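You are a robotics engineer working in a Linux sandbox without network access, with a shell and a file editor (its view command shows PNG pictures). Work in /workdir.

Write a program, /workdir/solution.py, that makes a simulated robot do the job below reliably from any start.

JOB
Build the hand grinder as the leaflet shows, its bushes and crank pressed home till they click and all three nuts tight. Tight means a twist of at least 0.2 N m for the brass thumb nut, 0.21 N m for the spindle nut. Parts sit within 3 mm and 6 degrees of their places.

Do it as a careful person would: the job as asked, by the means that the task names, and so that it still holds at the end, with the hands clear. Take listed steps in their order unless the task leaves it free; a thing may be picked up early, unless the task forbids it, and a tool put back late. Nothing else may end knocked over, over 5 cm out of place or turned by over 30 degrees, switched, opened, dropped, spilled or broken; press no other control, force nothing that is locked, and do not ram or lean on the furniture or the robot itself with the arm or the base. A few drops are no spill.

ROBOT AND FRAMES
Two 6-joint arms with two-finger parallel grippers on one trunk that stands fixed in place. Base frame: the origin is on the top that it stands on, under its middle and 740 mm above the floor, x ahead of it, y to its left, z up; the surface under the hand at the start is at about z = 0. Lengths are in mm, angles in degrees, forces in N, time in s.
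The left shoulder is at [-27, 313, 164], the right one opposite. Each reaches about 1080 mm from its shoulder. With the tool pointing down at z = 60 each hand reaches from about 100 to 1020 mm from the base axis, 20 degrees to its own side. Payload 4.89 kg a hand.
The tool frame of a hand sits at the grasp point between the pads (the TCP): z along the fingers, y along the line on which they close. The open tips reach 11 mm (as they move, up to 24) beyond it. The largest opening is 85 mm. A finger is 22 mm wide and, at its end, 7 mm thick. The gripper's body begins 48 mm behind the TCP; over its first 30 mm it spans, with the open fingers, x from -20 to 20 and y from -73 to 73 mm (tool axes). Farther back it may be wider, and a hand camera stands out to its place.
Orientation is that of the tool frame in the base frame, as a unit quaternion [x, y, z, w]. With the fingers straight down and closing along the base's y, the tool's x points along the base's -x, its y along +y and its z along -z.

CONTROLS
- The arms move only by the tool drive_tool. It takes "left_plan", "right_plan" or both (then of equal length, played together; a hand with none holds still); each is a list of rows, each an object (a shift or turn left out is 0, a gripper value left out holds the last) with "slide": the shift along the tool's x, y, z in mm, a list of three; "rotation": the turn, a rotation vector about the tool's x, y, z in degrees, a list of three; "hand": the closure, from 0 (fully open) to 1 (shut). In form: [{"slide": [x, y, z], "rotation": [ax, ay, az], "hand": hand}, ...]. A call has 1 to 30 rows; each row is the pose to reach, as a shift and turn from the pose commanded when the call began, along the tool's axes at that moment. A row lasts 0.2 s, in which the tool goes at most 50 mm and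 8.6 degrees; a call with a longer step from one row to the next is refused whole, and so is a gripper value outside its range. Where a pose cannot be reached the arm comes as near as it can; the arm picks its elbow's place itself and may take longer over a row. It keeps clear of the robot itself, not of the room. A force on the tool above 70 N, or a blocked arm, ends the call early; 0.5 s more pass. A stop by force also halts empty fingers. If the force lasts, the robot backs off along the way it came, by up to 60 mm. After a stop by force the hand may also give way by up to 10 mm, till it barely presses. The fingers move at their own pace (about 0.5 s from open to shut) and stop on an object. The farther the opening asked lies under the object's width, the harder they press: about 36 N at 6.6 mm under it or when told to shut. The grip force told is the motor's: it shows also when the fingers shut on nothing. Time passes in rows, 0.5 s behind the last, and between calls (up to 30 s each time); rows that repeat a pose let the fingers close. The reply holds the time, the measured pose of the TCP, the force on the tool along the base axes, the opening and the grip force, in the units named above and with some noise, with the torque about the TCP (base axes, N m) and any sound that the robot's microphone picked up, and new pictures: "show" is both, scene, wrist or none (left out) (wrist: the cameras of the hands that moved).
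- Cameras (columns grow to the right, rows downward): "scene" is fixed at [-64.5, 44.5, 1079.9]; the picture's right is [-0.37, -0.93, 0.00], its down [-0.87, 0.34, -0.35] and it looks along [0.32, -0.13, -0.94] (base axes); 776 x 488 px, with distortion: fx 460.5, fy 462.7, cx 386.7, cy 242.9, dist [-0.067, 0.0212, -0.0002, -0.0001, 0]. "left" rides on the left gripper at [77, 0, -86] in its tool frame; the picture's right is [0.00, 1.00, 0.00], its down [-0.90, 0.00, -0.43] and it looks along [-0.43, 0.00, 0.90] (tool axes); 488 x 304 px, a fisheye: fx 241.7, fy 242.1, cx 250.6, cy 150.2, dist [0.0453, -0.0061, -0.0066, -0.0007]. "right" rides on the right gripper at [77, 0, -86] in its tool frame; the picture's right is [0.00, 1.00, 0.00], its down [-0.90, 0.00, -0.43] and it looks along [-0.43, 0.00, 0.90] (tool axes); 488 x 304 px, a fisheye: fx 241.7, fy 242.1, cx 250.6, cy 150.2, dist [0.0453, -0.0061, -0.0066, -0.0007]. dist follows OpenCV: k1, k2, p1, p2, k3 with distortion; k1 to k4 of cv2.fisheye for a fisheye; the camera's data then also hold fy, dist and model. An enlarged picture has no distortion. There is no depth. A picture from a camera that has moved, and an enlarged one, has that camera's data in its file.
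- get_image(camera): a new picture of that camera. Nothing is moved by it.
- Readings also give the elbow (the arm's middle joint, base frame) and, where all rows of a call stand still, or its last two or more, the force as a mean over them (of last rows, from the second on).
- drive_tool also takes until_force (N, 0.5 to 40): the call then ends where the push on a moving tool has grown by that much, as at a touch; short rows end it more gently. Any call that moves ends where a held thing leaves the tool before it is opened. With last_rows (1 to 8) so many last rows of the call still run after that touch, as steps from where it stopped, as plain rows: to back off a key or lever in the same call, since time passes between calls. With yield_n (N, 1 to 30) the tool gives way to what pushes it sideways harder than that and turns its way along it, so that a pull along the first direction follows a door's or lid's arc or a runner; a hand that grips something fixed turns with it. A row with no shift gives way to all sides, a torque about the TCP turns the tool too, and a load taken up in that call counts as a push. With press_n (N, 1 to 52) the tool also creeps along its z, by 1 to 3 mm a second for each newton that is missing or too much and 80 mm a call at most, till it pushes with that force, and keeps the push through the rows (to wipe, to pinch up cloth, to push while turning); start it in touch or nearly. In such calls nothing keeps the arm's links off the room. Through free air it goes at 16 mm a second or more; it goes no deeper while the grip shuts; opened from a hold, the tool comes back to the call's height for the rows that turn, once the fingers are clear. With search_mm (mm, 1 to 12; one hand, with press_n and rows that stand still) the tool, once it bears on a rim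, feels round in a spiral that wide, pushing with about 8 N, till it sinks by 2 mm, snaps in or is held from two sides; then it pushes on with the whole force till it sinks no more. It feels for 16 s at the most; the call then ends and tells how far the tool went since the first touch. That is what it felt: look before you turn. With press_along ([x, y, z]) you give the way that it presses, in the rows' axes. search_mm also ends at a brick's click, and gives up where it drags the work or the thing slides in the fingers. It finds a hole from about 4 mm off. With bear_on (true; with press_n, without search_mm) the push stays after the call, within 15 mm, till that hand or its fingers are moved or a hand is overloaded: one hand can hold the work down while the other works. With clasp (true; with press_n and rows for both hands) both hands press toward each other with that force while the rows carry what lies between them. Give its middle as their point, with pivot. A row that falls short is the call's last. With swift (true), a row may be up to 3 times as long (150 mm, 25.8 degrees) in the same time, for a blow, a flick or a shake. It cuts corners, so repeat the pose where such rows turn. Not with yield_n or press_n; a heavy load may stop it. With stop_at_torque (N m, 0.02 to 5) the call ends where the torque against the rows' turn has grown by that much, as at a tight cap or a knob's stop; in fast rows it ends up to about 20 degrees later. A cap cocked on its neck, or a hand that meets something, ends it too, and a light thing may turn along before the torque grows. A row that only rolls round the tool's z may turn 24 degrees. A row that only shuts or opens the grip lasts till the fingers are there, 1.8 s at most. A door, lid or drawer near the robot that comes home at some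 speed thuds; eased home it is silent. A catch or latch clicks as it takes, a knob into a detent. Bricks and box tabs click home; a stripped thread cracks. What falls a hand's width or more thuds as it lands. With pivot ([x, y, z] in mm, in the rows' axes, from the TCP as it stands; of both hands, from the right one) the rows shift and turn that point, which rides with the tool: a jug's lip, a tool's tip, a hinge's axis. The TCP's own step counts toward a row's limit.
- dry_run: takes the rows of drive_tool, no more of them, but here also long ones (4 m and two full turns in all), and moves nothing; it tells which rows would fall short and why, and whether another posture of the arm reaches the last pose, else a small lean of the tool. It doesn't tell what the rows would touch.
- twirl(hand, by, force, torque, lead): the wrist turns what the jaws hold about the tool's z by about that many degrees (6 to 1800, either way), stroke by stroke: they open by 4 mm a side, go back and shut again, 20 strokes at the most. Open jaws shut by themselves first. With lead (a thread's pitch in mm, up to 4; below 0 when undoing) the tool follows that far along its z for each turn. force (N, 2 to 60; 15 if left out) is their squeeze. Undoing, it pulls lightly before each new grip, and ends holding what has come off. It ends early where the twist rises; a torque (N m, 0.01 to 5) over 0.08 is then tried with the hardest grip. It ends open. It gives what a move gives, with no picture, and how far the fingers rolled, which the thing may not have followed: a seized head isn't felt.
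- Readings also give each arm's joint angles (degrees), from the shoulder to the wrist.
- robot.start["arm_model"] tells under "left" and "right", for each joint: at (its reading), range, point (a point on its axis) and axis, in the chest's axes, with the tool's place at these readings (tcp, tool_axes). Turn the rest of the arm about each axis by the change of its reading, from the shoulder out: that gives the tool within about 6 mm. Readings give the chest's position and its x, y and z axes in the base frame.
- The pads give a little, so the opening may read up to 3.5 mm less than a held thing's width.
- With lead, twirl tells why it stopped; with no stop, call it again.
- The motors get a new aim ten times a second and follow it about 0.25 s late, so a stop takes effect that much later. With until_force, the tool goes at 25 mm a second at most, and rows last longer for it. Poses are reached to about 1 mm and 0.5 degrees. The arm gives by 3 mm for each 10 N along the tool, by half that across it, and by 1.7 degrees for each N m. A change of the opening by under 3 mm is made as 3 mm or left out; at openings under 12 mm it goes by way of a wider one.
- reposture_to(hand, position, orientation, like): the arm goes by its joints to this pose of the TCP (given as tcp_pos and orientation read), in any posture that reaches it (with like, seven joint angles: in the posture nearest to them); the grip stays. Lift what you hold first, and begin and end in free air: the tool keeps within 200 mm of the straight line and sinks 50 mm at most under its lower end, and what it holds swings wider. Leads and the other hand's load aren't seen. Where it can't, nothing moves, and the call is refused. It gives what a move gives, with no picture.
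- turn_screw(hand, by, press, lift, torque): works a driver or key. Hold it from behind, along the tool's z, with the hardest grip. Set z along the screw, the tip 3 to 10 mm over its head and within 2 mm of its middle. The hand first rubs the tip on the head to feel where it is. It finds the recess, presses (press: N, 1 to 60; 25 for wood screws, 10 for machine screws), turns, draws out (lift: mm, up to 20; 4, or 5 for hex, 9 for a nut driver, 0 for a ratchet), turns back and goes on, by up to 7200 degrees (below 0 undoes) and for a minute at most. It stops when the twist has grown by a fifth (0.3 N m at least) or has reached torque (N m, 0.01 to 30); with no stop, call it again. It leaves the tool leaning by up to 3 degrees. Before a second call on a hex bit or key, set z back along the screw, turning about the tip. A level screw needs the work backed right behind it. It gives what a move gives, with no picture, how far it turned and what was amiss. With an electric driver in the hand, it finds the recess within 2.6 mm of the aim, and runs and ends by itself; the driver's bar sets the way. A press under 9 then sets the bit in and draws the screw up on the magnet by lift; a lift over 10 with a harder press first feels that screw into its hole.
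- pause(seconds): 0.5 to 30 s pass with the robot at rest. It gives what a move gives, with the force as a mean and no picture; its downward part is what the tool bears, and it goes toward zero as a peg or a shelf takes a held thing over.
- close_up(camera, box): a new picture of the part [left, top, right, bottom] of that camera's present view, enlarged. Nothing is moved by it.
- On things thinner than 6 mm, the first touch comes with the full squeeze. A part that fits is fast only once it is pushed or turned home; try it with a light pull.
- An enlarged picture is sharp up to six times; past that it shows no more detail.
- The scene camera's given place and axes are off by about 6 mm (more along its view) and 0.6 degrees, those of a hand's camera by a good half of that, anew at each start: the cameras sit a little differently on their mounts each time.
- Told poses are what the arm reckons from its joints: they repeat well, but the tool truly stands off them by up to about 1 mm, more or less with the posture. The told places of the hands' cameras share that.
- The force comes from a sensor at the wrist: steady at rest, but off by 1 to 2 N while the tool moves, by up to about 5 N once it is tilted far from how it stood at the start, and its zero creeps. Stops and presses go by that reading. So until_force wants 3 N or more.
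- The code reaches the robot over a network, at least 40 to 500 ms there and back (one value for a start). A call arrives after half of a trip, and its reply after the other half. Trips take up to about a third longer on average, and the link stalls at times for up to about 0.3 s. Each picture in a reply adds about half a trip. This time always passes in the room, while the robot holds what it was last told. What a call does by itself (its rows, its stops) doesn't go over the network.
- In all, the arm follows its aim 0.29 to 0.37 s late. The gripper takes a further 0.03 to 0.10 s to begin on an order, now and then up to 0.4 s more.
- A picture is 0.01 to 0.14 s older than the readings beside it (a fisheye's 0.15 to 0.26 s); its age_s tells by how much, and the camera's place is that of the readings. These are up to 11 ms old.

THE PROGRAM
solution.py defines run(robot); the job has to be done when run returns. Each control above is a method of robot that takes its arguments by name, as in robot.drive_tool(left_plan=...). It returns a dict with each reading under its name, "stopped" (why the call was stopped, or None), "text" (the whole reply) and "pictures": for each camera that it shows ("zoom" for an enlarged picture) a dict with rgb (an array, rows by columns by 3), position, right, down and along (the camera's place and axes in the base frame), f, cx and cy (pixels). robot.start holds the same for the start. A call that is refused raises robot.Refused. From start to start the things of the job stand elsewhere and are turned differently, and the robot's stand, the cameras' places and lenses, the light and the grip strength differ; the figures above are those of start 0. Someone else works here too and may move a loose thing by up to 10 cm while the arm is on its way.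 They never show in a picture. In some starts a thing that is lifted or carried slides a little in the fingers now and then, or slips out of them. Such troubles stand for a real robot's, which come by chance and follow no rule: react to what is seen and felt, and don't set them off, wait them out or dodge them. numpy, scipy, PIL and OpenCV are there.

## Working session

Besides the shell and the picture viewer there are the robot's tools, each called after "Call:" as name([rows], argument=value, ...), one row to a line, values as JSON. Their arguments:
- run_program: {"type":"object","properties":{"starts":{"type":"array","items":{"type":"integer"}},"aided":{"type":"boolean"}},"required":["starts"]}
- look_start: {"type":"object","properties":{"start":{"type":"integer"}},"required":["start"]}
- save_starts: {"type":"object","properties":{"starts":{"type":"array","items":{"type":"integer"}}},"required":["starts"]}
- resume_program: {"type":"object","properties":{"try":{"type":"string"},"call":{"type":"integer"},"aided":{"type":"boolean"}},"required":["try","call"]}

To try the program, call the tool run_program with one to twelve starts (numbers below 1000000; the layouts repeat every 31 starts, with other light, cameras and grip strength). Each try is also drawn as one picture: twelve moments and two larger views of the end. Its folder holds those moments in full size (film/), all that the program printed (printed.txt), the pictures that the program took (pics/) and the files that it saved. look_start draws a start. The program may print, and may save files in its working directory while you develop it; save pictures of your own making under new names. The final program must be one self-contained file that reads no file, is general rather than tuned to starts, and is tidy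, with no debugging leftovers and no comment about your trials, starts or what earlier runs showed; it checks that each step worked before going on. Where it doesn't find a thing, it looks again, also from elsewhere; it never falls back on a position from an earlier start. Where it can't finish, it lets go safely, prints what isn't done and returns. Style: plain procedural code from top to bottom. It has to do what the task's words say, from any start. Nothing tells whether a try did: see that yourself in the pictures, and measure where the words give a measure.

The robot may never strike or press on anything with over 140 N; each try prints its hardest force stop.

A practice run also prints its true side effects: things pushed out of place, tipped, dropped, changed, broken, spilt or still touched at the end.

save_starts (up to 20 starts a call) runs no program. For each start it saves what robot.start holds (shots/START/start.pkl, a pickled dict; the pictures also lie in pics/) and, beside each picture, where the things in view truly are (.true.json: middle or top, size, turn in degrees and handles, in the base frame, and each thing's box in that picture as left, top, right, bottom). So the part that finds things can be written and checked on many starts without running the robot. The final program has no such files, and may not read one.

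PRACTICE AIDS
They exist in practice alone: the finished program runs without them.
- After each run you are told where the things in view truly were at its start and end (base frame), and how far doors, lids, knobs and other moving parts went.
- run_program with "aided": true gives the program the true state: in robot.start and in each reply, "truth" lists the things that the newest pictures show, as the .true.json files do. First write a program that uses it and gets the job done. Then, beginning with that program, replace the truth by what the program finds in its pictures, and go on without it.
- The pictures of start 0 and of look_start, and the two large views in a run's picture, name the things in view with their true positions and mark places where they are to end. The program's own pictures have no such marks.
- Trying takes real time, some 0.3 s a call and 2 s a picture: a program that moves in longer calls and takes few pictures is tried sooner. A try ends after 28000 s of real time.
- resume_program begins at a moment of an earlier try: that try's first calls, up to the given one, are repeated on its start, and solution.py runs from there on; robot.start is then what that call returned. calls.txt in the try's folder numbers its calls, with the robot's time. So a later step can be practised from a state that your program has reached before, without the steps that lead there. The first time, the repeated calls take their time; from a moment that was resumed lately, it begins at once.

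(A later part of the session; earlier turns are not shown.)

```bash
cd /workdir; cat src/10_shapes.py src/20_arm.py src/30_fit.py
```

```text
"""Builds the hand grinder of the leaflet with two arms and their hand cameras.

Lengths are in mm, angles in degrees, poses are 4 x 4 matrices in the base frame.
"""
import re
from functools import lru_cache
from itertools import islice, product

import cv2
import numpy as np
from scipy.ndimage import maximum_filter1d
from scipy.optimize import least_squares
from scipy.signal import find_peaks
from scipy.spatial.distance import cdist
from scipy.spatial.transform import Rotation

# ------------------------------------------------------------------ poses


def frame(position=(0, 0, 0), turn=(0, 0, 0)):
    """The pose with this position and rotation vector."""
    pose = np.eye(4)
    pose[:3, :3] = Rotation.from_rotvec(np.array(turn, float), degrees=True).as_matrix()
    pose[:3, 3] = position
    return pose


def apply(pose, points):
    return np.asarray(points) @ pose[:3, :3].T + pose[:3, 3]


def inverse(pose):
    back = np.eye(4)
    back[:3, :3] = pose[:3, :3].T
    back[:3, 3] = -pose[:3, 3] @ pose[:3, :3]
    return back


def turn_of(pose):
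    return Rotation.from_matrix(pose[:3, :3]).as_rotvec(degrees=True)


def size(vector):
    return float(np.linalg.norm(vector))


def wrap(angle, period=360.0):
    return (angle + period / 2) % period - period / 2


def heading(vector):
    return float(np.degrees(np.arctan2(vector[1], vector[0])))


def raised(pose, height):
    return frame((0, 0, height)) @ pose


# ------------------------------------------------------------------ shapes
# A shape is a list of upright prisms; those of colour "bore" are holes.


def bar(half_x, half_y, low, high, colour, x=0.0, y=0.0, corner=0.0, teeth=0, phase=0.0):
    return {"at": np.array([x, y]), "half": np.array([half_x, half_y]), "corner": corner,
            "low": low, "high": high, "colour": colour, "teeth": teeth, "phase": phase}


def rod(radius, low, high, colour, x=0.0, y=0.0):
    return bar(radius, radius, low, high, colour, x, y, radius)


def wheel(teeth, low, high, colour, phase=0.0):
    """A gear wheel of module 2, whose pitch radius equals its number of teeth."""
    return bar(teeth, teeth, low, high, colour, 0.0, 0.0, teeth, teeth, phase)


SHAPES = {
    "bed": [bar(109.8, 50.8, 0, 14, "green", y=-9, corner=12), bar(35.3, 9.1, 13.9, 14, "pale", -40, -47),
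            bar(11, 8.5, 14, 61.5, "green", 46, -44), bar(7.4, 5, 14, 60.7, "bore", 46, -44)]
    + [rod(13.9, 14, 29, "green", x) for x in (-46, 0, 46)]
    + [rod(8.1, 14, 28.5, "bore", x) for x in (-46, 0, 46)]
    + [rod(4, 14, 95.5, "grey", x) for x in (-92, 92)],
    "bush": [rod(7.6, 0, 14.4, "orange"), rod(11.3, 14.4, 22, "orange"), rod(5.25, 0, 21.3, "bore")],
    "pinion": [rod(4.9, 0, 17, "grey"), wheel(14, 17, 29.5, "grey"), rod(9.9, 29.5, 49.6, "grey"),
               rod(7, 49.6, 62, "grey"), rod(3.9, 62, 110, "grey"), rod(3.2, 110, 111, "grey")],
    "double gear": [rod(4.9, 0, 17, "grey"), wheel(32, 17, 28, "grey"), wheel(14, 28, 42, "grey"),
                    rod(9.9, 42, 49.6, "grey"), rod(7, 49.6, 66.5, "grey"), rod(5.4, 66.5, 68, "grey")],
    "drive gear": [rod(4.9, 0, 17, "grey"), rod(9.9, 17, 31, "grey"), wheel(32, 31, 41, "yellow"),
                   rod(9.9, 41, 49.6, "grey"), rod(7, 49.6, 77, "grey"), rod(5, 77, 91, "grey"),
                   rod(3.8, 91, 92, "grey")],
    "pillar": [rod(8.95, 0, 56, "dark"), rod(4.4, 0, 55.2, "bore")],
    "bridge": [bar(107, 16, 0, 9.8, "green")] + [rod(7.5, 0, 9.8, "bore", x) for x in (-46, 0, 46)]
    + [rod(4.6, 0, 9.8, "bore", x) for x in (-92, 92)],
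    "flange": [rod(16.95, 0.5, 7.1, "pale"), rod(16, 0, 8, "pale"), rod(4.4, 0, 7.4, "bore")],
    "thumb nut": [rod(7.9, 0, 3, "yellow"), rod(13.2, 3, 14, "yellow"), rod(4.4, 0.6, 13.3, "bore")],
    "stone": [rod(28, 0.5, 15.6, "pink"), rod(19, 0, 16.1, "pale"), rod(4.4, 0, 15.3, "bore")],
    "tool rest": [bar(6.9, 4.4, 0, 75.2, "dark"), bar(19.8, 11.8, 75.2, 83.8, "dark")],
    "crank": [rod(11, 0, 20.8, "red"), bar(18, 6.8, 14.7, 20.5, "red", 27.7), rod(7, 20.5, 56, "wood", 40),
              rod(9, 32, 50, "wood", 40)],
    "spindle nut": [rod(9, 0, 3.2, "dark"), rod(15.2, 3.2, 15, "dark"), rod(4.4, 0.6, 14.3, "bore")],
}
TOOTH = np.array([(-2.3, 1.85), (-1.2, 1.58), (-0.1, 1.35), (0.8, 0.9)])  # radial place, half width
TOOTH_TIP, TOOTH_ROOT = 1.7, -2.9


def solids(shape):
    return [prism for prism in shape if prism["colour"] != "bore"]


def flat_distance(prism, xy):
    """Signed distance of points from a prism's cross-section."""
    q = np.abs(xy - prism["at"]) - prism["half"] + prism["corner"]
    outside = np.hypot(np.maximum(q[..., 0], 0), np.maximum(q[..., 1], 0))
    return outside + np.minimum(np.maximum(q[..., 0], q[..., 1]), 0) - prism["corner"]


def distance(shape, points):
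    """Signed distance of points (in the shape's frame) from the shape."""
    nearest = np.full(len(points), np.inf)
    for prism in solids(shape):
        across = flat_distance(prism, points[:, :2]) - (TOOTH_TIP if prism["teeth"] else 0)
        along = np.maximum(prism["low"] - points[:, 2], points[:, 2] - prism["high"])
        outside = np.hypot(np.maximum(across, 0), np.maximum(along, 0))
        nearest = np.minimum(nearest, outside + np.minimum(np.maximum(across, along), 0))
    return nearest


def outline(prism, step):
    """Points round a prism's cross-section, about a step apart, and their tangents."""
    points, tangents = [np.zeros((0, 2))], [np.zeros((0, 2))]
    core = prism["half"] - prism["corner"]
    if prism["corner"]:
        count = 4 * int(np.clip(prism["corner"] * 1.57 / step, 3, 20))
        angle = (np.arange(count) + 0.5) * 2 * np.pi / count
        out = np.c_[np.cos(angle), np.sin(angle)]
        points.append(np.sign(out) * core + prism["corner"] * out)
        tangents.append(np.c_[-out[:, 1], out[:, 0]])
    for k in (0, 1):
        if core[k] > 0:
            count = int(np.clip(2 * core[k] / step, 2, 40))
            for side in (-1, 1):
                line = np.full((count, 2), side * prism["half"][1 - k], float)
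                line[:, k] = ((np.arange(count) + 0.5) / count * 2 - 1) * core[k]
                points.append(line)
                tangents.append(np.tile(np.eye(2)[k], (count, 1)))
    return np.vstack(points) + prism["at"], np.vstack(tangents)


def tooth_outline(prism):
    """Points on the flanks, tips and roots of a wheel's teeth, and their tangents."""
    teeth = prism["teeth"]
    flank = teeth + TOOTH[:, 0] + 1j * TOOTH[:, 1]
    slope = np.gradient(flank) / np.abs(np.gradient(flank))
    gap = np.exp(1j * np.pi / teeth)
    points = np.r_[flank[:3], flank[:3].conj(), teeth + TOOTH_TIP, (teeth + TOOTH_ROOT) * gap]
    tangents = np.r_[slope[:3], slope[:3].conj(), 1j, 1j * gap]
    turns = np.exp(1j * (np.radians(prism["phase"]) + np.arange(teeth) * 2 * np.pi / teeth))[:, None]
    points, tangents = (turns * points).ravel(), (turns * tangents).ravel()
    return np.c_[points.real, points.imag] + prism["at"], np.c_[tangents.real, tangents.imag]


def at_height(xy, z):
    return np.c_[xy, np.full(len(xy), float(z))]


def skin(shape, step):
    """Points all over a shape's surface."""
    points = []
    for prism in solids(shape):
        ring = outline(prism, step)[0]
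        for z in np.linspace(prism["low"], prism["high"], 2 + int((prism["high"] - prism["low"]) / step)):
            points.append(at_height(ring, z))
        for share in np.arange(0.1, 0.9, step / prism["half"].min()):
            inner = prism["at"] + (ring[::2] - prism["at"]) * share
            points += [at_height(inner, prism["low"]), at_height(inner, prism["high"])]
    return np.vstack(points)


def hidden(shape, points, eye):
    """Which points (in the shape's frame) the shape hides from the eye."""
    rays = eye - points
    rays[np.abs(rays) < 1e-9] = 1e-9
    covered = np.zeros(len(points), bool)
    for prism in solids(shape):
        a = (np.r_[prism["at"] - prism["half"], prism["low"] + 0.1] - points) / rays
        b = (np.r_[prism["at"] + prism["half"], prism["high"] - 0.1] - points) / rays
        enter = np.maximum(np.minimum(a, b).max(1), 0)
        leave = np.minimum(np.maximum(a, b).min(1), 1)
        near = np.flatnonzero((leave > enter) & ~covered)
        if len(near):
            steps = enter[near, None] + (leave - enter)[near, None] * np.linspace(0, 1, 7)
            inside = flat_distance(prism, points[near, None, :2] + steps[..., None] * rays[near, None, :2])
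            covered[near] = inside.min(1) < -0.2
    return covered


# ------------------------------------------------------------------ the hand and the arm

CAMERA_MOUNT = np.array([[0, -0.9026, -0.4305, 77], [1, 0, 0, 0], [0, -0.4305, 0.9026, -86], [0, 0, 0, 1.0]])
WRIST_SHAPE = [rod(38.5, -200, -98, "grey"), bar(13, 18, -124, -82, "grey", -43),
               bar(19, 15, -118, -83, "grey", 81), bar(15, 8, -128, -104, "grey", 52)]


def tip_reach(gap):
    """How far the finger tips stand beyond the tool point at this opening."""
    return np.sqrt(57.5 ** 2 - (gap / 2 - 5.7) ** 2) - 33.0


def hand_shape(gap):
    """The palm, fingers and links of a hand, in the tool frame."""
    tip, inner = tip_reach(gap), gap / 2
    shape = [bar(19, 20, -62, -48, "grey"), bar(19, 42, -100, -62, "grey")]
    for side in (-1, 1):
        shape += [bar(11, 3.5, tip - 37.5, tip, "grey", y=side * (inner + 3.5)),
                  bar(8, 3, tip - 40, tip - 6, "grey", y=side * (inner + 9.5)),
                  bar(14, 9.5, tip - 44, tip - 37.5, "grey", y=side * (inner + 10.5))]
        for k in range(5):
            inside = inner + 1 + (6 - inner) * k / 4.5
            outside = inner + 33 + (38 - inner) * min(k / 3.5, 1) * (inner < 38)
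            low, high = np.array([k + 1, k]) / 5 * (-50 - tip) + tip - 44
            shape.append(bar(15.5 if k == 0 else 19.5, (outside - inside) / 2, low, high, "grey",
                             y=side * (outside + inside) / 2))
    return shape


SIDE = {"left": 1, "right": -1}
OTHER = {"left": "right", "right": "left"}
UP = np.array([0.0, 0.0, 1.0])
SHOULDER, UPPER_ARM, FOREARM, WRIST_ASIDE, WRIST_AHEAD, TOOL_LENGTH = 164.0, 425.0, 392.0, 134.0, 100.0, 242.0
HOUSING, HOUSING_ASIDE = 90.0, 140.0  # a ball round the shoulder's housing, which swings low over the bench


def foot(hand):
    return np.array([60.0, 420.0 * SIDE[hand], 0.0])


def pointing_down(position, yaw, pitch=0.0):
    """A tool pose whose camera looks toward yaw; a pitch of 25.5 makes it look straight down."""
    return frame(position, (0, 0, yaw)) @ frame(turn=(0, 180 + pitch, 0))


def arm_axes(hand, swing):
    c, s = np.cos(np.radians(swing)), np.sin(np.radians(swing))
    return np.array([c, s, 0.0]), SIDE[hand] * np.array([s, -c, 0.0])


def posture(hand, tool):
    """The arm's swing, its wrist's reach and height, and the wrist's nod, lean and roll."""
    along = tool[:3, 2]
    wrist = tool[:3, 3] - TOOL_LENGTH * along - foot(hand)
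    reach = np.sqrt(max(wrist[0] ** 2 + wrist[1] ** 2 - WRIST_ASIDE ** 2, 1.0))
    swing = wrap(heading(wrist) + SIDE[hand] * heading((reach, WRIST_ASIDE)))
    ahead, aside = arm_axes(hand, swing)
    nod = np.arctan2(-along @ ahead, -along[2])
    back = np.sin(nod) * UP - np.cos(nod) * ahead
    roll = heading((tool[:3, 0] @ back, -SIDE[hand] * np.cross(back, tool[:3, 0]) @ along))
    return np.array([swing, reach, wrist[2], np.degrees(nod), np.degrees(np.arcsin(along @ aside)), roll])


def tool_of(hand, stance):
    """The tool pose of a posture."""
    ahead, aside = arm_axes(hand, stance[0])
    nod, lean, roll = np.radians(stance[3:])
    back = np.sin(nod) * UP - np.cos(nod) * ahead
    along = -np.cos(lean) * (np.sin(nod) * ahead + np.cos(nod) * UP) + np.sin(lean) * aside
    across = np.cos(roll) * back - SIDE[hand] * np.sin(roll) * np.cross(along, back)
    tool = np.eye(4)
    tool[:3, :3] = np.c_[across, np.cross(along, across), along]
    tool[:3, 3] = foot(hand) + stance[1] * ahead + WRIST_ASIDE * aside + stance[2] * UP + TOOL_LENGTH * along
    return tool


def joints(stance):
    """The angles of shoulder, elbow and first wrist joint in a posture, and the arm's stretch."""
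    nod = np.radians(stance[3])
    out, up = stance[1] - WRIST_AHEAD * np.cos(nod), stance[2] - SHOULDER + WRIST_AHEAD * np.sin(nod)
    bend = np.arccos(np.clip((out ** 2 + up ** 2 - UPPER_ARM ** 2 - FOREARM ** 2) / (2 * UPPER_ARM * FOREARM), -1, 1))
    lift = np.arctan2(out, up) - np.arctan2(FOREARM * np.sin(bend), UPPER_ARM + FOREARM * np.cos(bend))
    return np.degrees(lift), np.degrees(bend), np.degrees(lift + bend - nod), np.hypot(out, up)


def links(hand, stance):
    """The arm as a chain of balls: rows of x, y, z, radius."""
    ahead, aside = arm_axes(hand, stance[0])
    lift, bend = np.radians(joints(stance)[:2])
    shoulder = foot(hand) + SHOULDER * UP
    elbow = shoulder + UPPER_ARM * (np.sin(lift) * ahead + np.cos(lift) * UP)
    fore = elbow + FOREARM * (np.sin(lift + bend) * ahead + np.cos(lift + bend) * UP)
    tool = tool_of(hand, stance)
    wrist = tool[:3, 3] - TOOL_LENGTH * tool[:3, 2]
    pieces = [(foot(hand), shoulder, 62, 4), (shoulder, shoulder + 165 * aside, 60, 6),
              (shoulder + 138 * aside, elbow + 138 * aside, 56, 9), (elbow + 165 * aside, elbow, 60, 4),
              (elbow, fore, 44, 10), (fore - 20 * aside, fore + WRIST_ASIDE * aside, 42, 5),
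              (fore + WRIST_ASIDE * aside, wrist, 42, 3), (wrist - 25 * tool[:3, 2], wrist + 60 * tool[:3, 2], 42, 3)]
    return np.vstack([np.c_[np.linspace(a, b, count), np.full(count, radius)] for a, b, radius, count in pieces])


# ------------------------------------------------------------------ fitting shapes to pictures
# A view is an undistorted picture with its camera's pose and the hand that is in it.


def project(view, points):
    local = apply(inverse(view["pose"]), points)
    return local[:, :2] / np.maximum(local[:, 2:], 1.0) * view["f"] + view["centre"]


def on_level(view, pixels, z):
    """Where the rays through these pixels meet the level plane at height z."""
    rays = np.c_[(np.atleast_2d(pixels) - view["centre"]) / view["f"], np.ones(len(np.atleast_2d(pixels)))]
    rays = rays @ view["pose"][:3, :3].T
    eye = view["pose"][:3, 3]
    return eye + rays * ((z - eye[2]) / np.minimum(rays[:, 2], -0.05))[:, None]


def in_sight(view, points, blockers):
    """Which points lie inside the picture and behind none of the (shape, pose) blockers."""
    pixels = project(view, points)
    seen = np.all((pixels > 4) & (pixels < np.array(view["smooth"].shape[1::-1]) - 5), axis=1)
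    for shape, pose in list(blockers) + view["blockers"]:
        back = inverse(pose)
        seen[seen] = ~hidden(shape, apply(back, points[seen]), apply(back, view["pose"][:3, 3]))
    return seen


def edges(view, shape, pose, others=()):
    """The points of a shape's edges that the view shows, and their tangents, in the shape's frame."""
    eye = apply(inverse(pose), view["pose"][:3, 3])
    step = 3.0 * size(eye) / view["f"]
    points, tangents, probes = [], [], []
    for prism in shape:
        ring, along = tooth_outline(prism) if prism["teeth"] else outline(prism, step)
        facing = prism["high"] if eye[2] > prism["high"] else prism["low"]
        for z in (facing,) if prism["teeth"] or prism["colour"] == "bore" else (prism["low"], prism["high"]):
            points.append(at_height(ring, z))
            tangents.append(at_height(along, 0))
            probes.append(points[-1] + (0, 0, (0.9 if z == prism["high"] else -0.9) * (prism["colour"] == "bore")))
        if prism["teeth"] or prism["colour"] == "bore":
            continue
        to_eye = eye[:2] - prism["at"]
        if prism["corner"] == 0:
            feet = prism["half"] * np.array([(1, 1), (1, -1), (-1, 1), (-1, -1)])
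        elif prism["corner"] == prism["half"].max() < size(to_eye):
            angle = np.arctan2(to_eye[1], to_eye[0]) + np.arccos(prism["corner"] / size(to_eye)) * np.array([-1, 1])
            feet = prism["corner"] * np.c_[np.cos(angle), np.sin(angle)]
        else:
            continue
        count = int(min(40, (prism["high"] - prism["low"]) * size(to_eye) / size(eye) / step))
        for z in prism["low"] + (np.arange(count) + 0.5) / max(count, 1) * (prism["high"] - prism["low"]):
            points.append(at_height(feet + prism["at"], z))
            tangents.append(np.tile([0.0, 0.0, 1.0], (len(feet), 1)))
            probes.append(points[-1])
    seen = in_sight(view, apply(pose, np.vstack(probes)), [(shape, pose)] + list(others))
    return np.vstack(points)[seen], np.vstack(tangents)[seen]


def pixels_and_normals(view, points, tangents):
    pixels = project(view, points)
    along = project(view, points + 0.2 * tangents) - pixels
    along /= np.maximum(np.hypot(along[:, 0], along[:, 1]), 1e-9)[:, None]
    return pixels, np.c_[-along[:, 1], along[:, 0]]


def sample(image, pixels):
    pixels = pixels.astype(np.float32)
    return cv2.remap(image, pixels[..., 0], pixels[..., 1], cv2.INTER_LINEAR, borderMode=cv2.BORDER_REPLICATE)


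def contrast(view, pixels, normals, reach):
    """How sharply the colour changes across each edge point, at offsets of -reach..reach pixels."""
    offsets = np.arange(-reach - 0.5, reach + 1.0)
    profile = sample(view["smooth"], pixels[:, None] + offsets[None, :, None] * normals[:, None])
    return np.linalg.norm(np.diff(profile, axis=1), axis=2) / (profile.mean((1, 2))[:, None] + 30)


def nearest_edges(view, pixels, normals, spread):
    """For each edge point the offset of the likeliest edge in the picture, and the trust in it."""
    reach = int(2.5 * spread) + 2
    slope = contrast(view, pixels, normals, reach)
    before, middle, after = slope[:, :-2], slope[:, 1:-1], slope[:, 2:]
    offset = np.arange(1 - reach, reach) + 0.5 * (after - before) / np.maximum(2 * middle - before - after, 1e-6)
    offset = np.clip(offset, -reach, reach)
    trust = middle ** 2 / (middle ** 2 + view["faint"] ** 2) * np.exp(-0.5 * (offset / spread) ** 2)
    trust[(middle < before) | (middle < after)] = 0
    best = (np.arange(len(pixels)), trust.argmax(1))
    return offset[best], trust[best]


def support(view, shape, pose, others=()):
    """The share of the shape's visible edges that the picture bears out."""
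    points, tangents = edges(view, shape, pose, others)
    if len(points) < 12:
        return 0.0
    pixels, normals = pixels_and_normals(view, apply(pose, points), tangents @ pose[:3, :3].T)
    spread = np.hypot(1.0, 0.3 * view["f"] / size(pose[:3, 3] - view["pose"][:3, 3]))
    return float(nearest_edges(view, pixels, normals, spread)[1].mean())


def slide_to_edges(view, shape, pose, axes, reach, others=()):
    """Tries all shifts of up to reach along two axes and gives the pose whose edges agree best."""
    points, tangents = edges(view, shape, pose, others)
    if len(points) < 12:
        return pose
    keep = slice(None, None, 1 + len(points) // 400)
    points, tangents = apply(pose, points[keep]), tangents[keep] @ pose[:3, :3].T
    pixels, normals = pixels_and_normals(view, points, tangents)
    rates = np.array([((project(view, points + axis) - pixels) * normals).sum(1) for axis in axes])
    span = int(reach * np.hypot(*rates).max()) + 2
    slope = contrast(view, pixels, normals, span)
    slope = slope ** 2 / (slope ** 2 + 4 * view["faint"] ** 2)
    steps = np.linspace(-reach, reach, 2 * min(span, 40) + 1)
    shifts = np.array([(a, b) for a in steps for b in steps if np.hypot(a, b) <= reach])
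    columns = np.clip(np.rint(shifts @ rates).astype(int) + span, 0, 2 * span)
    return frame(shifts[slope[np.arange(len(points)), columns].mean(1).argmax()] @ np.array(axes)) @ pose


def fit(views, shape, pose, give, axes=None, others=(), reach=1.3):
    """Draws a shape onto the edges within reach in the views; give is its freedom along and about the axes."""
    axes = np.eye(3) if axes is None else axes
    middle = np.mean([np.r_[p["at"], (p["low"] + p["high"]) / 2] for p in shape], axis=0)
    widest = np.clip(reach * views[0]["f"] / size(apply(pose, middle) - views[0]["pose"][:3, 3]), 3, 9)
    moved = np.zeros(6)
    for round_, spread in enumerate([*np.geomspace(widest, 1, 3 + int(widest / 2)), 1, 1]):
        if round_ % 3 == 0:
            shown = [(view, *edges(view, shape, pose, others)) for view in views]
        centre = apply(pose, middle)
        normal_matrix = np.diag(1.0 / np.maximum(give, 1e-4) ** 2)
        pull = -normal_matrix @ moved
        for view, points, tangents in shown:
            if len(points) < 6:
                continue
            points = apply(pose, points)
            pixels, normals = pixels_and_normals(view, points, tangents @ pose[:3, :3].T)
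            offset, trust = nearest_edges(view, pixels, normals, spread)
            rate = np.array([((project(view, points + 0.1 * axis) - pixels) * normals).sum(1) * 10
                             for axis in axes.T]).T
            rate = np.c_[rate, np.cross((points - centre) @ axes, rate) * np.pi / 180]
            error = np.hypot(0.8, 0.15 * view["f"] / size(centre - view["pose"][:3, 3]))
            trust *= 25 / (trust.sum() + 40) / error ** 2
            normal_matrix += rate.T @ (rate * trust[:, None])
            pull += rate.T @ (offset * trust)
        change = np.linalg.solve(normal_matrix, pull)
        moved += change
        pose = frame(centre + axes @ change[:3], axes @ change[3:]) @ frame(-centre) @ pose
    return pose
```

```bash
cd /workdir; cat src/40_move.py src/50_measure.py
```

```text
# ------------------------------------------------------------------ keeping clear
# A thing is a dict with a name, a shape and a pose. A load is a thing and its pose in the tool frame.

ARMS = {}
THINGS = []
MAST = {"name": "mast", "pose": np.eye(4),
        "shape": [rod(46, 0, 60, "grey", -5), bar(100, 28, 60, 120, "grey", -50), bar(70, 34, 120, 900, "grey", -85)]}
FEET = {"name": "feet", "pose": np.eye(4), "shape": [rod(76, 0, 110, "grey", *foot(hand)[:2]) for hand in SIDE]}
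AMPLE = 30.0


class Trouble(Exception):
    """A step can't be done."""


class Slipped(Exception):
    """A part has left the fingers."""


@lru_cache(maxsize=None)
def hand_skin(gap):
    return np.vstack([skin(hand_shape(gap)[2:], 5), skin(hand_shape(gap)[:2] + WRIST_SHAPE, 11)])


@lru_cache(maxsize=None)
def part_skin(name):
    return skin(SHAPES[name], 5)


def bulk(thing):
    """The middle and the radius of a ball round a thing."""
    if "ball" not in thing:
        low = np.min([np.r_[p["at"] - p["half"], p["low"]] for p in thing["shape"]], axis=0)
        high = np.max([np.r_[p["at"] + p["half"], p["high"]] for p in thing["shape"]], axis=0)
        thing["ball"] = (low + high) / 2, size(high - low) / 2
    return apply(thing["pose"], thing["ball"][0]), thing["ball"][1]


def room_at(points, radii, things):
    """The least distance between balls and things, up to AMPLE."""
    least, radii = AMPLE, np.broadcast_to(radii, len(points))
    low, high = points.min(0) - radii.max() - AMPLE, points.max(0) + radii.max() + AMPLE
    for thing in things:
        middle, radius = bulk(thing)
        if size(np.clip(middle, low, high) - middle) < radius:
            near = ((points - middle) ** 2).sum(1) < (radius + radii + least) ** 2
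            if near.any():
                local = apply(inverse(thing["pose"]), points[near])
                least = min(least, (distance(thing["shape"], local) - radii[near]).min())
    return least


def named(name):
    return [thing for thing in THINGS if thing["name"] == name]


def standing(*but):
    """The things that no hand holds, without these."""
    left_out = list(but) + [arm["load"][0] for arm in ARMS.values() if arm["load"]]
    return [thing for thing in THINGS if not any(thing is other for other in left_out)]


def hand_points(tool, gap, load=None):
    points = hand_skin(round(gap))
    return apply(tool, np.vstack([points, apply(load[1], part_skin(load[0]["name"]))]) if load else points)


def lowest(tool, gap, load=None):
    return hand_points(tool, gap, load)[:, 2].min()


def arm_balls(hand, tool):
    """An arm with its hand as balls."""
    round_hand = np.c_[apply(tool, [(0, 0, -10), (0, 0, -90), (60, 0, -100), (0, 0, -150)]), [60, 75, 45, 45]]
    return np.vstack([links(hand, posture(hand, tool)), round_hand])


def swings_freely(hand, swing):
    """Whether the shoulder's housing passes all things as the arm swings there, or at least comes no nearer."""
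    angles = np.radians(np.linspace(posture(hand, ARMS[hand]["aim"])[0], swing, 40) - 90 * SIDE[hand])
    middles = foot(hand) + at_height(HOUSING_ASIDE * np.c_[np.cos(angles), np.sin(angles)], SHOULDER)
    least = room_at(middles, HOUSING, standing())
    return least > 0 or least > room_at(middles[:1], HOUSING, standing()) - 1


def arm_room(hand, tool, other=None):
    """How far an arm keeps from its limits, itself, the other arm and the things; below 0 it can't go there."""
    stance = posture(hand, tool)
    lift, bend, tip, stretch = joints(stance)
    spare = min(160 - abs(stance[0]), 90 + lift, 105 - lift, 157.5 - bend, tip + 60, 265 - tip,
                65 - abs(stance[4]), 168 - abs(stance[5]))
    least = min(stance[1] - 110, 2 * (808 - stretch), 3 * spare)
    if least < 0:
        return least
    if not swings_freely(hand, stance[0]):
        return -np.inf
    balls, points = links(hand, stance), apply(tool, hand_skin(60)[::12])
    mine = np.vstack([balls, np.c_[points, np.zeros(len(points))]])
    others = arm_balls(OTHER[hand], ARMS[OTHER[hand]]["aim"] if other is None else other)
    return min(least, (cdist(points, balls[:23, :3]) - balls[:23, 3]).min() - 12,
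               (cdist(mine[:, :3], others[:, :3]) - others[:, 3] - mine[:, 3:]).min() - 20,
               room_at(mine[4:, :3], mine[4:, 3], [MAST, *named("wall")]), (balls[10:, 2] - balls[10:, 3]).min() - 15,
               room_at(balls[4:, :3], balls[4:, 3], standing()) - 3)


# ------------------------------------------------------------------ moving
# An arm's "aim" is the pose last commanded and its "tool" the pose last measured.


def take_readings(reply):
    for hand, arm in ARMS.items():
        if hand + "_tcp_pos" in reply:
            turn = Rotation.from_quat(reply[hand + "_orientation"]).as_rotvec(degrees=True)
            arm.update(tool=frame(reply[hand + "_tcp_pos"], turn), gap=reply[hand + "_finger_gap"],
                       grip=reply[hand + "_grip_force"], twist=reply[hand + "_ft_torque"][2])
            if arm["load"]:
                arm["load"][0]["pose"] = arm["tool"] @ arm["load"][1]
    return reply


def rows_to(hand, poses):
    """The rows that lead through these poses; their turns run on past half a circle."""
    rows, last = [], np.zeros(3)
    for step in inverse(ARMS[hand]["aim"]) @ np.array(poses):
        turn = turn_of(step)
        last = min((turn, turn * (1 - 360 / max(size(turn), 1e-6))), key=lambda either: size(either - last))
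        rows.append({"slide": step[:3, 3].tolist(), "rotation": last.tolist()})
    return rows


def drive(robot, hand, rows, **options):
    """Plays rows and keeps track of the aim, which is drawn toward the measured pose."""
    arm = ARMS[hand]
    reply = take_readings(robot.drive_tool(**{hand + "_plan": rows}, **options))
    slide = rows[-1].get("slide", (0, 0, 0))
    aim = arm["aim"] @ frame(slide, rows[-1].get("rotation", (0, 0, 0)))
    shift, turn = arm["tool"][:3, 3] - aim[:3, 3], turn_of(arm["tool"] @ inverse(aim))
    trust = 0.2 if size(slide[:2]) > 10 else 0.0
    arm["aim"] = frame(turn=turn * np.where(np.abs(turn) > 0.6, 1, trust)) @ aim
    arm["aim"][:3, 3] = aim[:3, 3] + shift * np.where(np.abs(shift) > 1.1, 1, trust)
    if arm["load"] and arm["gap"] < 3:
        raise Slipped
    return reply


def apart(a, b):
    """The distance and the angle between two poses."""
    cosine = (np.trace(a[:3, :3].T @ b[:3, :3]) - 1) / 2
    return size(b[:3, 3] - a[:3, 3]), float(np.degrees(np.arccos(np.clip(cosine, -1, 1))))


def line(start, goal, step=40.0):
    """Poses on the straight way to a goal."""
    far, angle = apart(start, goal)
    count = max(1, int(np.ceil(max(far / step, angle / 7.5))))
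    move = inverse(start) @ goal
    return [start @ frame(move[:3, 3] * k / count, turn_of(move) * k / count) for k in range(1, count + 1)]


def sweep(hand, start, goal, step):
    """Poses on the way that changes the arm's posture evenly."""
    first, last = posture(hand, start), posture(hand, goal)
    shares = np.linspace(0, 1, 13)
    poses = [tool_of(hand, first + (last - first) * share) for share in shares]
    rows = np.cumsum([0] + [max(np.divide(apart(a, b), (step, 7.3))) + 1e-6 for a, b in zip(poses, poses[1:])])
    shares = np.interp(np.linspace(0, rows[-1], int(rows[-1]) + 2)[1:], rows, shares)
    return [tool_of(hand, first + (last - first) * share) for share in shares]


def route(hand, start, goal, gap, load=None):
    """A clear way to the goal, or None. A load is kept low, an empty hand above all that the bench may hold."""
    things, step = standing(*named("wall")) + [MAST, FEET], 26 if load else 44
    limit = min(arm_room(hand, start), max(arm_room(hand, goal), -10), 0) - 1
    sagging = load and (load[0], inverse(start) @ raised(start, -8) @ load[1])

    def clear(tool, margin, *loads):
        return (all(room_at(hand_points(tool, gap, held), 0, things) >= margin for held in loads)
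                and arm_room(hand, tool) >= limit)

    def lifted(poses):
        lows = np.array([lowest(tool, gap, load) for tool in poses])
        gone = np.cumsum([0] + [size(b[:2, 3] - a[:2, 3]) for a, b in zip(poses, poses[1:])])
        ramp = np.minimum(lows[0] + 0.8 * gone, lows[-1] + 0.8 * (gone[-1] - gone))
        heights = np.full(len(lows), 22.0) if load else np.maximum(lows, np.minimum(ramp, 135))
        heights[[0, -1]] = lows[[0, -1]]
        for k, tool in enumerate(poses):
            while not clear(raised(tool, heights[k] - lows[k]), 8, load, *[sagging] * bool(load)):
                heights[k] += 8 + heights[k] / 12
                if heights[k] > 520:
                    return None
        heights = maximum_filter1d(heights, 3)
        poses = [raised(tool, rise) for tool, rise in zip(poses, heights - lows)]
        for end, above in ((start, poses[0]), (goal, poses[-1])):
            margin = min(room_at(hand_points(end, gap), 0, things), 8) - 1.5
            if not all(clear(tool, margin, None) for tool in line(end, above, 12)):
                return None
        if min(arm_room(hand, tool) for tool in poses) >= limit:
            return (heights + 30).sum(), [start] + poses + [goal]

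    ends, aside, ways = (posture(hand, start), posture(hand, goal)), np.cross(UP, goal[:3, 3] - start[:3, 3]), []
    halfway = tool_of(hand, sum(ends) / 2)
    bent = [[frame(bend * aside / max(size(aside), 200)) @ halfway] for bend in (0, 80, -80, 170, -170)]
    drawn_in = [[tool_of(hand, np.array([end[0], reach, 610, *end[3:5] * bool(load), end[5]])) for end in ends]
                for reach in (420, 280)]
    for stops in bent + drawn_in:
        if ways and (not load or size(aside) < 120 or len(stops) > 1):
            break
        way = lifted([start] + [tool for a, b in zip([start] + stops, stops + [goal]) for tool in sweep(hand, a, b, step)])
        ways += [way] * bool(way)
    poses = min(ways, key=lambda way: way[0])[1] if ways else []
    return [tool for a, b in zip(poses, poses[1:]) if sum(apart(a, b)) > 0.01 for tool in line(a, b, step + 3)] or poses[-1:] or None


def reachable(robot, hand, poses):
    """Asks the robot whether the arm can follow these poses."""
    poses = poses[::-1][::1 + len(poses) // 30][::-1]
    try:
        return "fall short" not in robot.dry_run(**{hand + "_plan": rows_to(hand, poses)})["text"]
    except robot.Refused:
        return True


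def follow(robot, hand, poses, **options):
    """Moves through the poses and comes to rest; gives the reason if the robot stopped short."""
    while poses:
        rows = rows_to(hand, poses[:22])
        poses = poses[22:]
        stopped = drive(robot, hand, rows + rows[-1:] * (not poses), **options)["stopped"]
        if stopped or poses and apart(ARMS[hand]["aim"], poses[0])[0] > 49.5:
            return stopped or "fell short"
    return None


def go_straight(robot, hand, goal, step=40.0, **options):
    return follow(robot, hand, line(ARMS[hand]["aim"], goal, step), **options)


def travel(robot, hand, goal):
    """Goes to the goal by a clear way; tells whether the tool got there."""
    arm = ARMS[hand]
    poses = route(hand, arm["aim"], goal, arm["gap"], arm["load"])
    if poses is None or not reachable(robot, hand, poses) or follow(robot, hand, poses):
        return False
    if 1.2 < max(apart(arm["tool"], goal)) < 25:
        go_straight(robot, hand, goal)
    return max(apart(arm["tool"], goal)) < 3


def set_gap(robot, hand, gap, rows=2):
    return drive(robot, hand, [{"hand": float(np.clip(1 - gap / 85.4, 0, 1))}] * rows)


def parking(hand, spots):
    """Resting poses for an arm while the other works at these spots, the best first."""
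    columns = np.vstack([np.linspace((*spot[:2], 100), (*spot[:2], 450), 5) for spot in spots])
    columns = np.vstack([columns, (columns + foot(OTHER[hand])) / 2 + (0, 0, 350)])
    tools = [tool_of(hand, np.array([SIDE[hand] * swing, reach, 610, 0, 0, 0]))
             for swing, reach in ((-35, 280), (-10, 280), (15, 280), (45, 360), (80, 420), (115, 420))]
    if lowest(ARMS[hand]["aim"], 85) > 150:
        tools.append(ARMS[hand]["aim"])

    def merit(tool):
        balls = arm_balls(hand, tool)
        return min((cdist(columns, balls[:, :3]) - balls[:, 3]).min(), 190) - effort(hand, tool) / 2

    return sorted((tool for tool in tools if arm_room(hand, tool) > 0), key=merit, reverse=True) or [ARMS[hand]["aim"]]


def make_way(robot, hand, spots):
    """Gets the other arm out of the way of this hand's work at these spots."""
    other = OTHER[hand]
    for tool in parking(other, spots):
        if max(apart(tool, ARMS[other]["aim"])) < 5 or travel(robot, other, tool):
            return


# ------------------------------------------------------------------ looking


def body(hand, tool, other):
    """The robot as the balls that may block a hand's view."""
    mast = [(-5, 0, 20, 50)] + [(-60, 0, z, 70) for z in range(80, 700, 70)]
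    return np.vstack([links(hand, posture(hand, tool))[:-6], arm_balls(OTHER[hand], other), mast])


def look(robot, hand, spot=None, radius=0.0):
    """An enlarged picture of a ball round a spot, or of all before the fingers."""
    arm = ARMS[hand]
    lens, pose = arm["lens"], arm["tool"] @ arm["mount"]
    middle, half = np.array([lens["cx"], 152.0]), 152.0
    if spot is not None:
        ray = apply(inverse(pose), spot)
        off_axis = np.arctan2(size(ray[:2]), ray[2])
        middle = (lens["cx"], lens["cy"]) + lens["f"] * off_axis * ray[:2] / max(size(ray[:2]), 1e-6)
        half = np.clip(lens["f"] * np.arctan2(radius, size(ray)), 41, 152)
    middle = np.clip(middle, half, np.array(lens["rgb"].shape[1::-1]) - half)
    box = [int(round(edge)) for edge in (*(middle - half), *(middle + half))]
    picture = robot.close_up(camera=hand, box=box)["pictures"]["zoom"]
    return {"rgb": picture["rgb"], "smooth": cv2.GaussianBlur(picture["rgb"].astype(np.float32), (0, 0), 0.8),
            "pose": pose, "f": picture["f"], "centre": np.array([picture["cx"], picture["cy"]]), "faint": 0.035,
            "hand": hand, "tool": arm["tool"], "blockers": [(hand_shape(arm["gap"]), arm["tool"])],
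            "balls": body(hand, arm["tool"], ARMS[OTHER[hand]]["tool"]), "slack": arm["slack"]}


def viewpoint(spot, far, yaw, slant, above=0.0):
    """The tool pose whose camera sees a spot from so far, slanted from the vertical, so many degrees above its axis."""
    tool = pointing_down((0, 0, 0), yaw, 25.5 + above - slant)
    camera = tool @ CAMERA_MOUNT
    ray = camera[:3, :3] @ (0, -np.sin(np.radians(above)), np.cos(np.radians(above)))
    return frame(np.asarray(spot) - far * ray - camera[:3, 3]) @ tool


def effort(hand, tool):
    """About how many rows it takes the arm to get to a pose."""
    change = posture(hand, tool) - posture(hand, ARMS[hand]["aim"])
    return size(change / (5, 45, 45, 8, 8, 8))


def go_to_one(robot, hand, tools):
    """Goes to the first of these poses that has room and can be reached."""
    arm = ARMS[hand]
    clear = (tool for tool in tools if arm_room(hand, tool) > 8 and lowest(tool, arm["gap"], arm["load"]) > 15
             and room_at(hand_points(tool, arm["gap"], arm["load"]), 0, standing()) > 12)
    return any(travel(robot, hand, tool) for tool in islice(clear, 6))


def wake(robot):
    """Starts afresh from what the robot tells at the start."""
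    THINGS.clear()
    for hand in SIDE:
        ARMS[hand] = {"mount": CAMERA_MOUNT, "lens": robot.start["pictures"][hand], "load": None, "slack": 4.0,
                      "woods": []}
    take_readings(robot.start)
    for arm in ARMS.values():
        arm["aim"] = arm["tool"]

# ------------------------------------------------------------------ measuring


def new_thing(name, pose, shape=None):
    return {"name": name, "pose": pose, "shape": [dict(prism) for prism in shape or SHAPES[name]]}


def neighbours(thing):
    """The shapes and poses of the things that may hide this one."""
    middle, radius = bulk(thing)
    return [(other["shape"], other["pose"]) for other in THINGS if other is not thing and other["name"] in SHAPES
            and size(bulk(other)[0] - middle) < radius + bulk(other)[1] + 40]


def read_teeth(views, thing, others):
    """Turns each wheel of a thing so that its teeth lie on those in the views."""
    for prism in thing["shape"]:
        if not prism["teeth"]:
            continue
        turns = np.linspace(0, 360 / prism["teeth"], 36, endpoint=False)
        scores = np.zeros(len(turns))
        ring, along = (at_height(xy, z) for xy, z in zip(tooth_outline(prism), (prism["high"], 0)))
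        for view in views:
            seen = in_sight(view, apply(thing["pose"], ring), [(thing["shape"], thing["pose"])] + others)
            for k, turn in enumerate(turns if seen.sum() > 20 else ()):
                pose = thing["pose"] @ frame((*prism["at"], 0), (0, 0, turn)) @ frame((*-prism["at"], 0))
                pixels, normals = pixels_and_normals(view, apply(pose, ring[seen]), along[seen] @ pose[:3, :3].T)
                slope = contrast(view, pixels, normals, 1).mean(1)
                scores[k] += (slope / (slope + 2 * view["faint"])).sum()
        prism["phase"] += turns[(2 * scores + np.roll(scores, 1) + np.roll(scores, -1)).argmax()]


def measure(views, thing, reach, give):
    """Puts a thing where the views show it, at most reach away; gives how well they bear it out."""
    others, shape = neighbours(thing), thing["shape"]
    if reach:
        thing["pose"] = slide_to_edges(views[0], shape, thing["pose"], np.eye(3)[:2], reach, others)
    for _ in range(2 if any(prism["teeth"] for prism in shape) else 1):
        read_teeth(views, thing, others)
        thing["pose"] = fit(views, shape, thing["pose"], np.array(give), others=others)
    agreed = []
    for view in views:
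        shift = (fit([view], shape, thing["pose"], np.array([0.7, 0.7, 0.7, 0, 0, 0]), others=others) - thing["pose"])[:3, 3]
        shift *= min(1, 0.7 * view["slack"] / max(size(shift), 0.1))
        agreed.append(support(view, shape, frame(shift) @ thing["pose"], others))
    return min(agreed)


def calibrate(robot, hand, thing):
    """Finds how the camera sits on a hand, from views of one thing from all round."""
    arm, views = ARMS[hand], []
    middle, radius = bulk(thing)
    middle = middle * (1, 1, 0.4)
    swing = posture(hand, pointing_down(middle, 0))[0]
    turns = (-135, -80, -25, 30, 85, 140)
    if posture(hand, arm["tool"])[5] * SIDE[hand] > 0:
        turns = turns[::-1]
    for turn, above in zip(turns, (22, 4, 22, 4, 22, 4)):
        tools = [viewpoint(middle, far, swing + turn + more, 25.5 + above - pitch, above)
                 for pitch in (0, 15, -15, 30) for far in (140 + radius, 220 + radius) for more in (0, -20, 20)]
        if go_to_one(robot, hand, tools):
            views.append(look(robot, hand, middle, radius))
    matches, others, shape = [], neighbours(thing), thing["shape"]
    for view in views:
        pose = slide_to_edges(view, shape, thing["pose"], np.eye(3)[:2], 14, others)
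        pose = fit([view], shape, pose, np.array([5, 5, 5, 1, 1, 3]), others=others, reach=3)
        if support(view, shape, pose, others) > 0.3:
            points, tangents = edges(view, shape, pose, others)
            pixels, normals = pixels_and_normals(view, apply(pose, points), tangents @ pose[:3, :3].T)
            offset, trust = nearest_edges(view, pixels, normals, 1.0)
            matches.append((view, points, pixels + offset[:, None] * normals, normals * np.sqrt(trust)[:, None]))
    if len(matches) < 3:
        return False

    def misfit(x):
        pose, mount = frame((*x[6:8], 0)) @ thing["pose"] @ frame(turn=(0, 0, x[8])), CAMERA_MOUNT @ frame(x[:3], x[3:6])
        errors = [((project({**view, "pose": view["tool"] @ mount}, apply(pose, points)) - pixels) * normals).sum(1)
                  for view, points, pixels, normals in matches]
        return np.concatenate(errors + [x / (1.5, 1.5, 2.5, 0.2, 0.2, 0.2, 9, 9, 9)])

    best = least_squares(misfit, np.zeros(9), loss="soft_l1")
    if np.median(np.abs(best.fun)) > 1.0:
        return False
    arm.update(mount=CAMERA_MOUNT @ frame(best.x[:3], best.x[3:6]), slack=1.5)
    thing["pose"] = frame((*best.x[6:8], 0)) @ thing["pose"] @ frame(turn=(0, 0, best.x[8]))
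    return True
```

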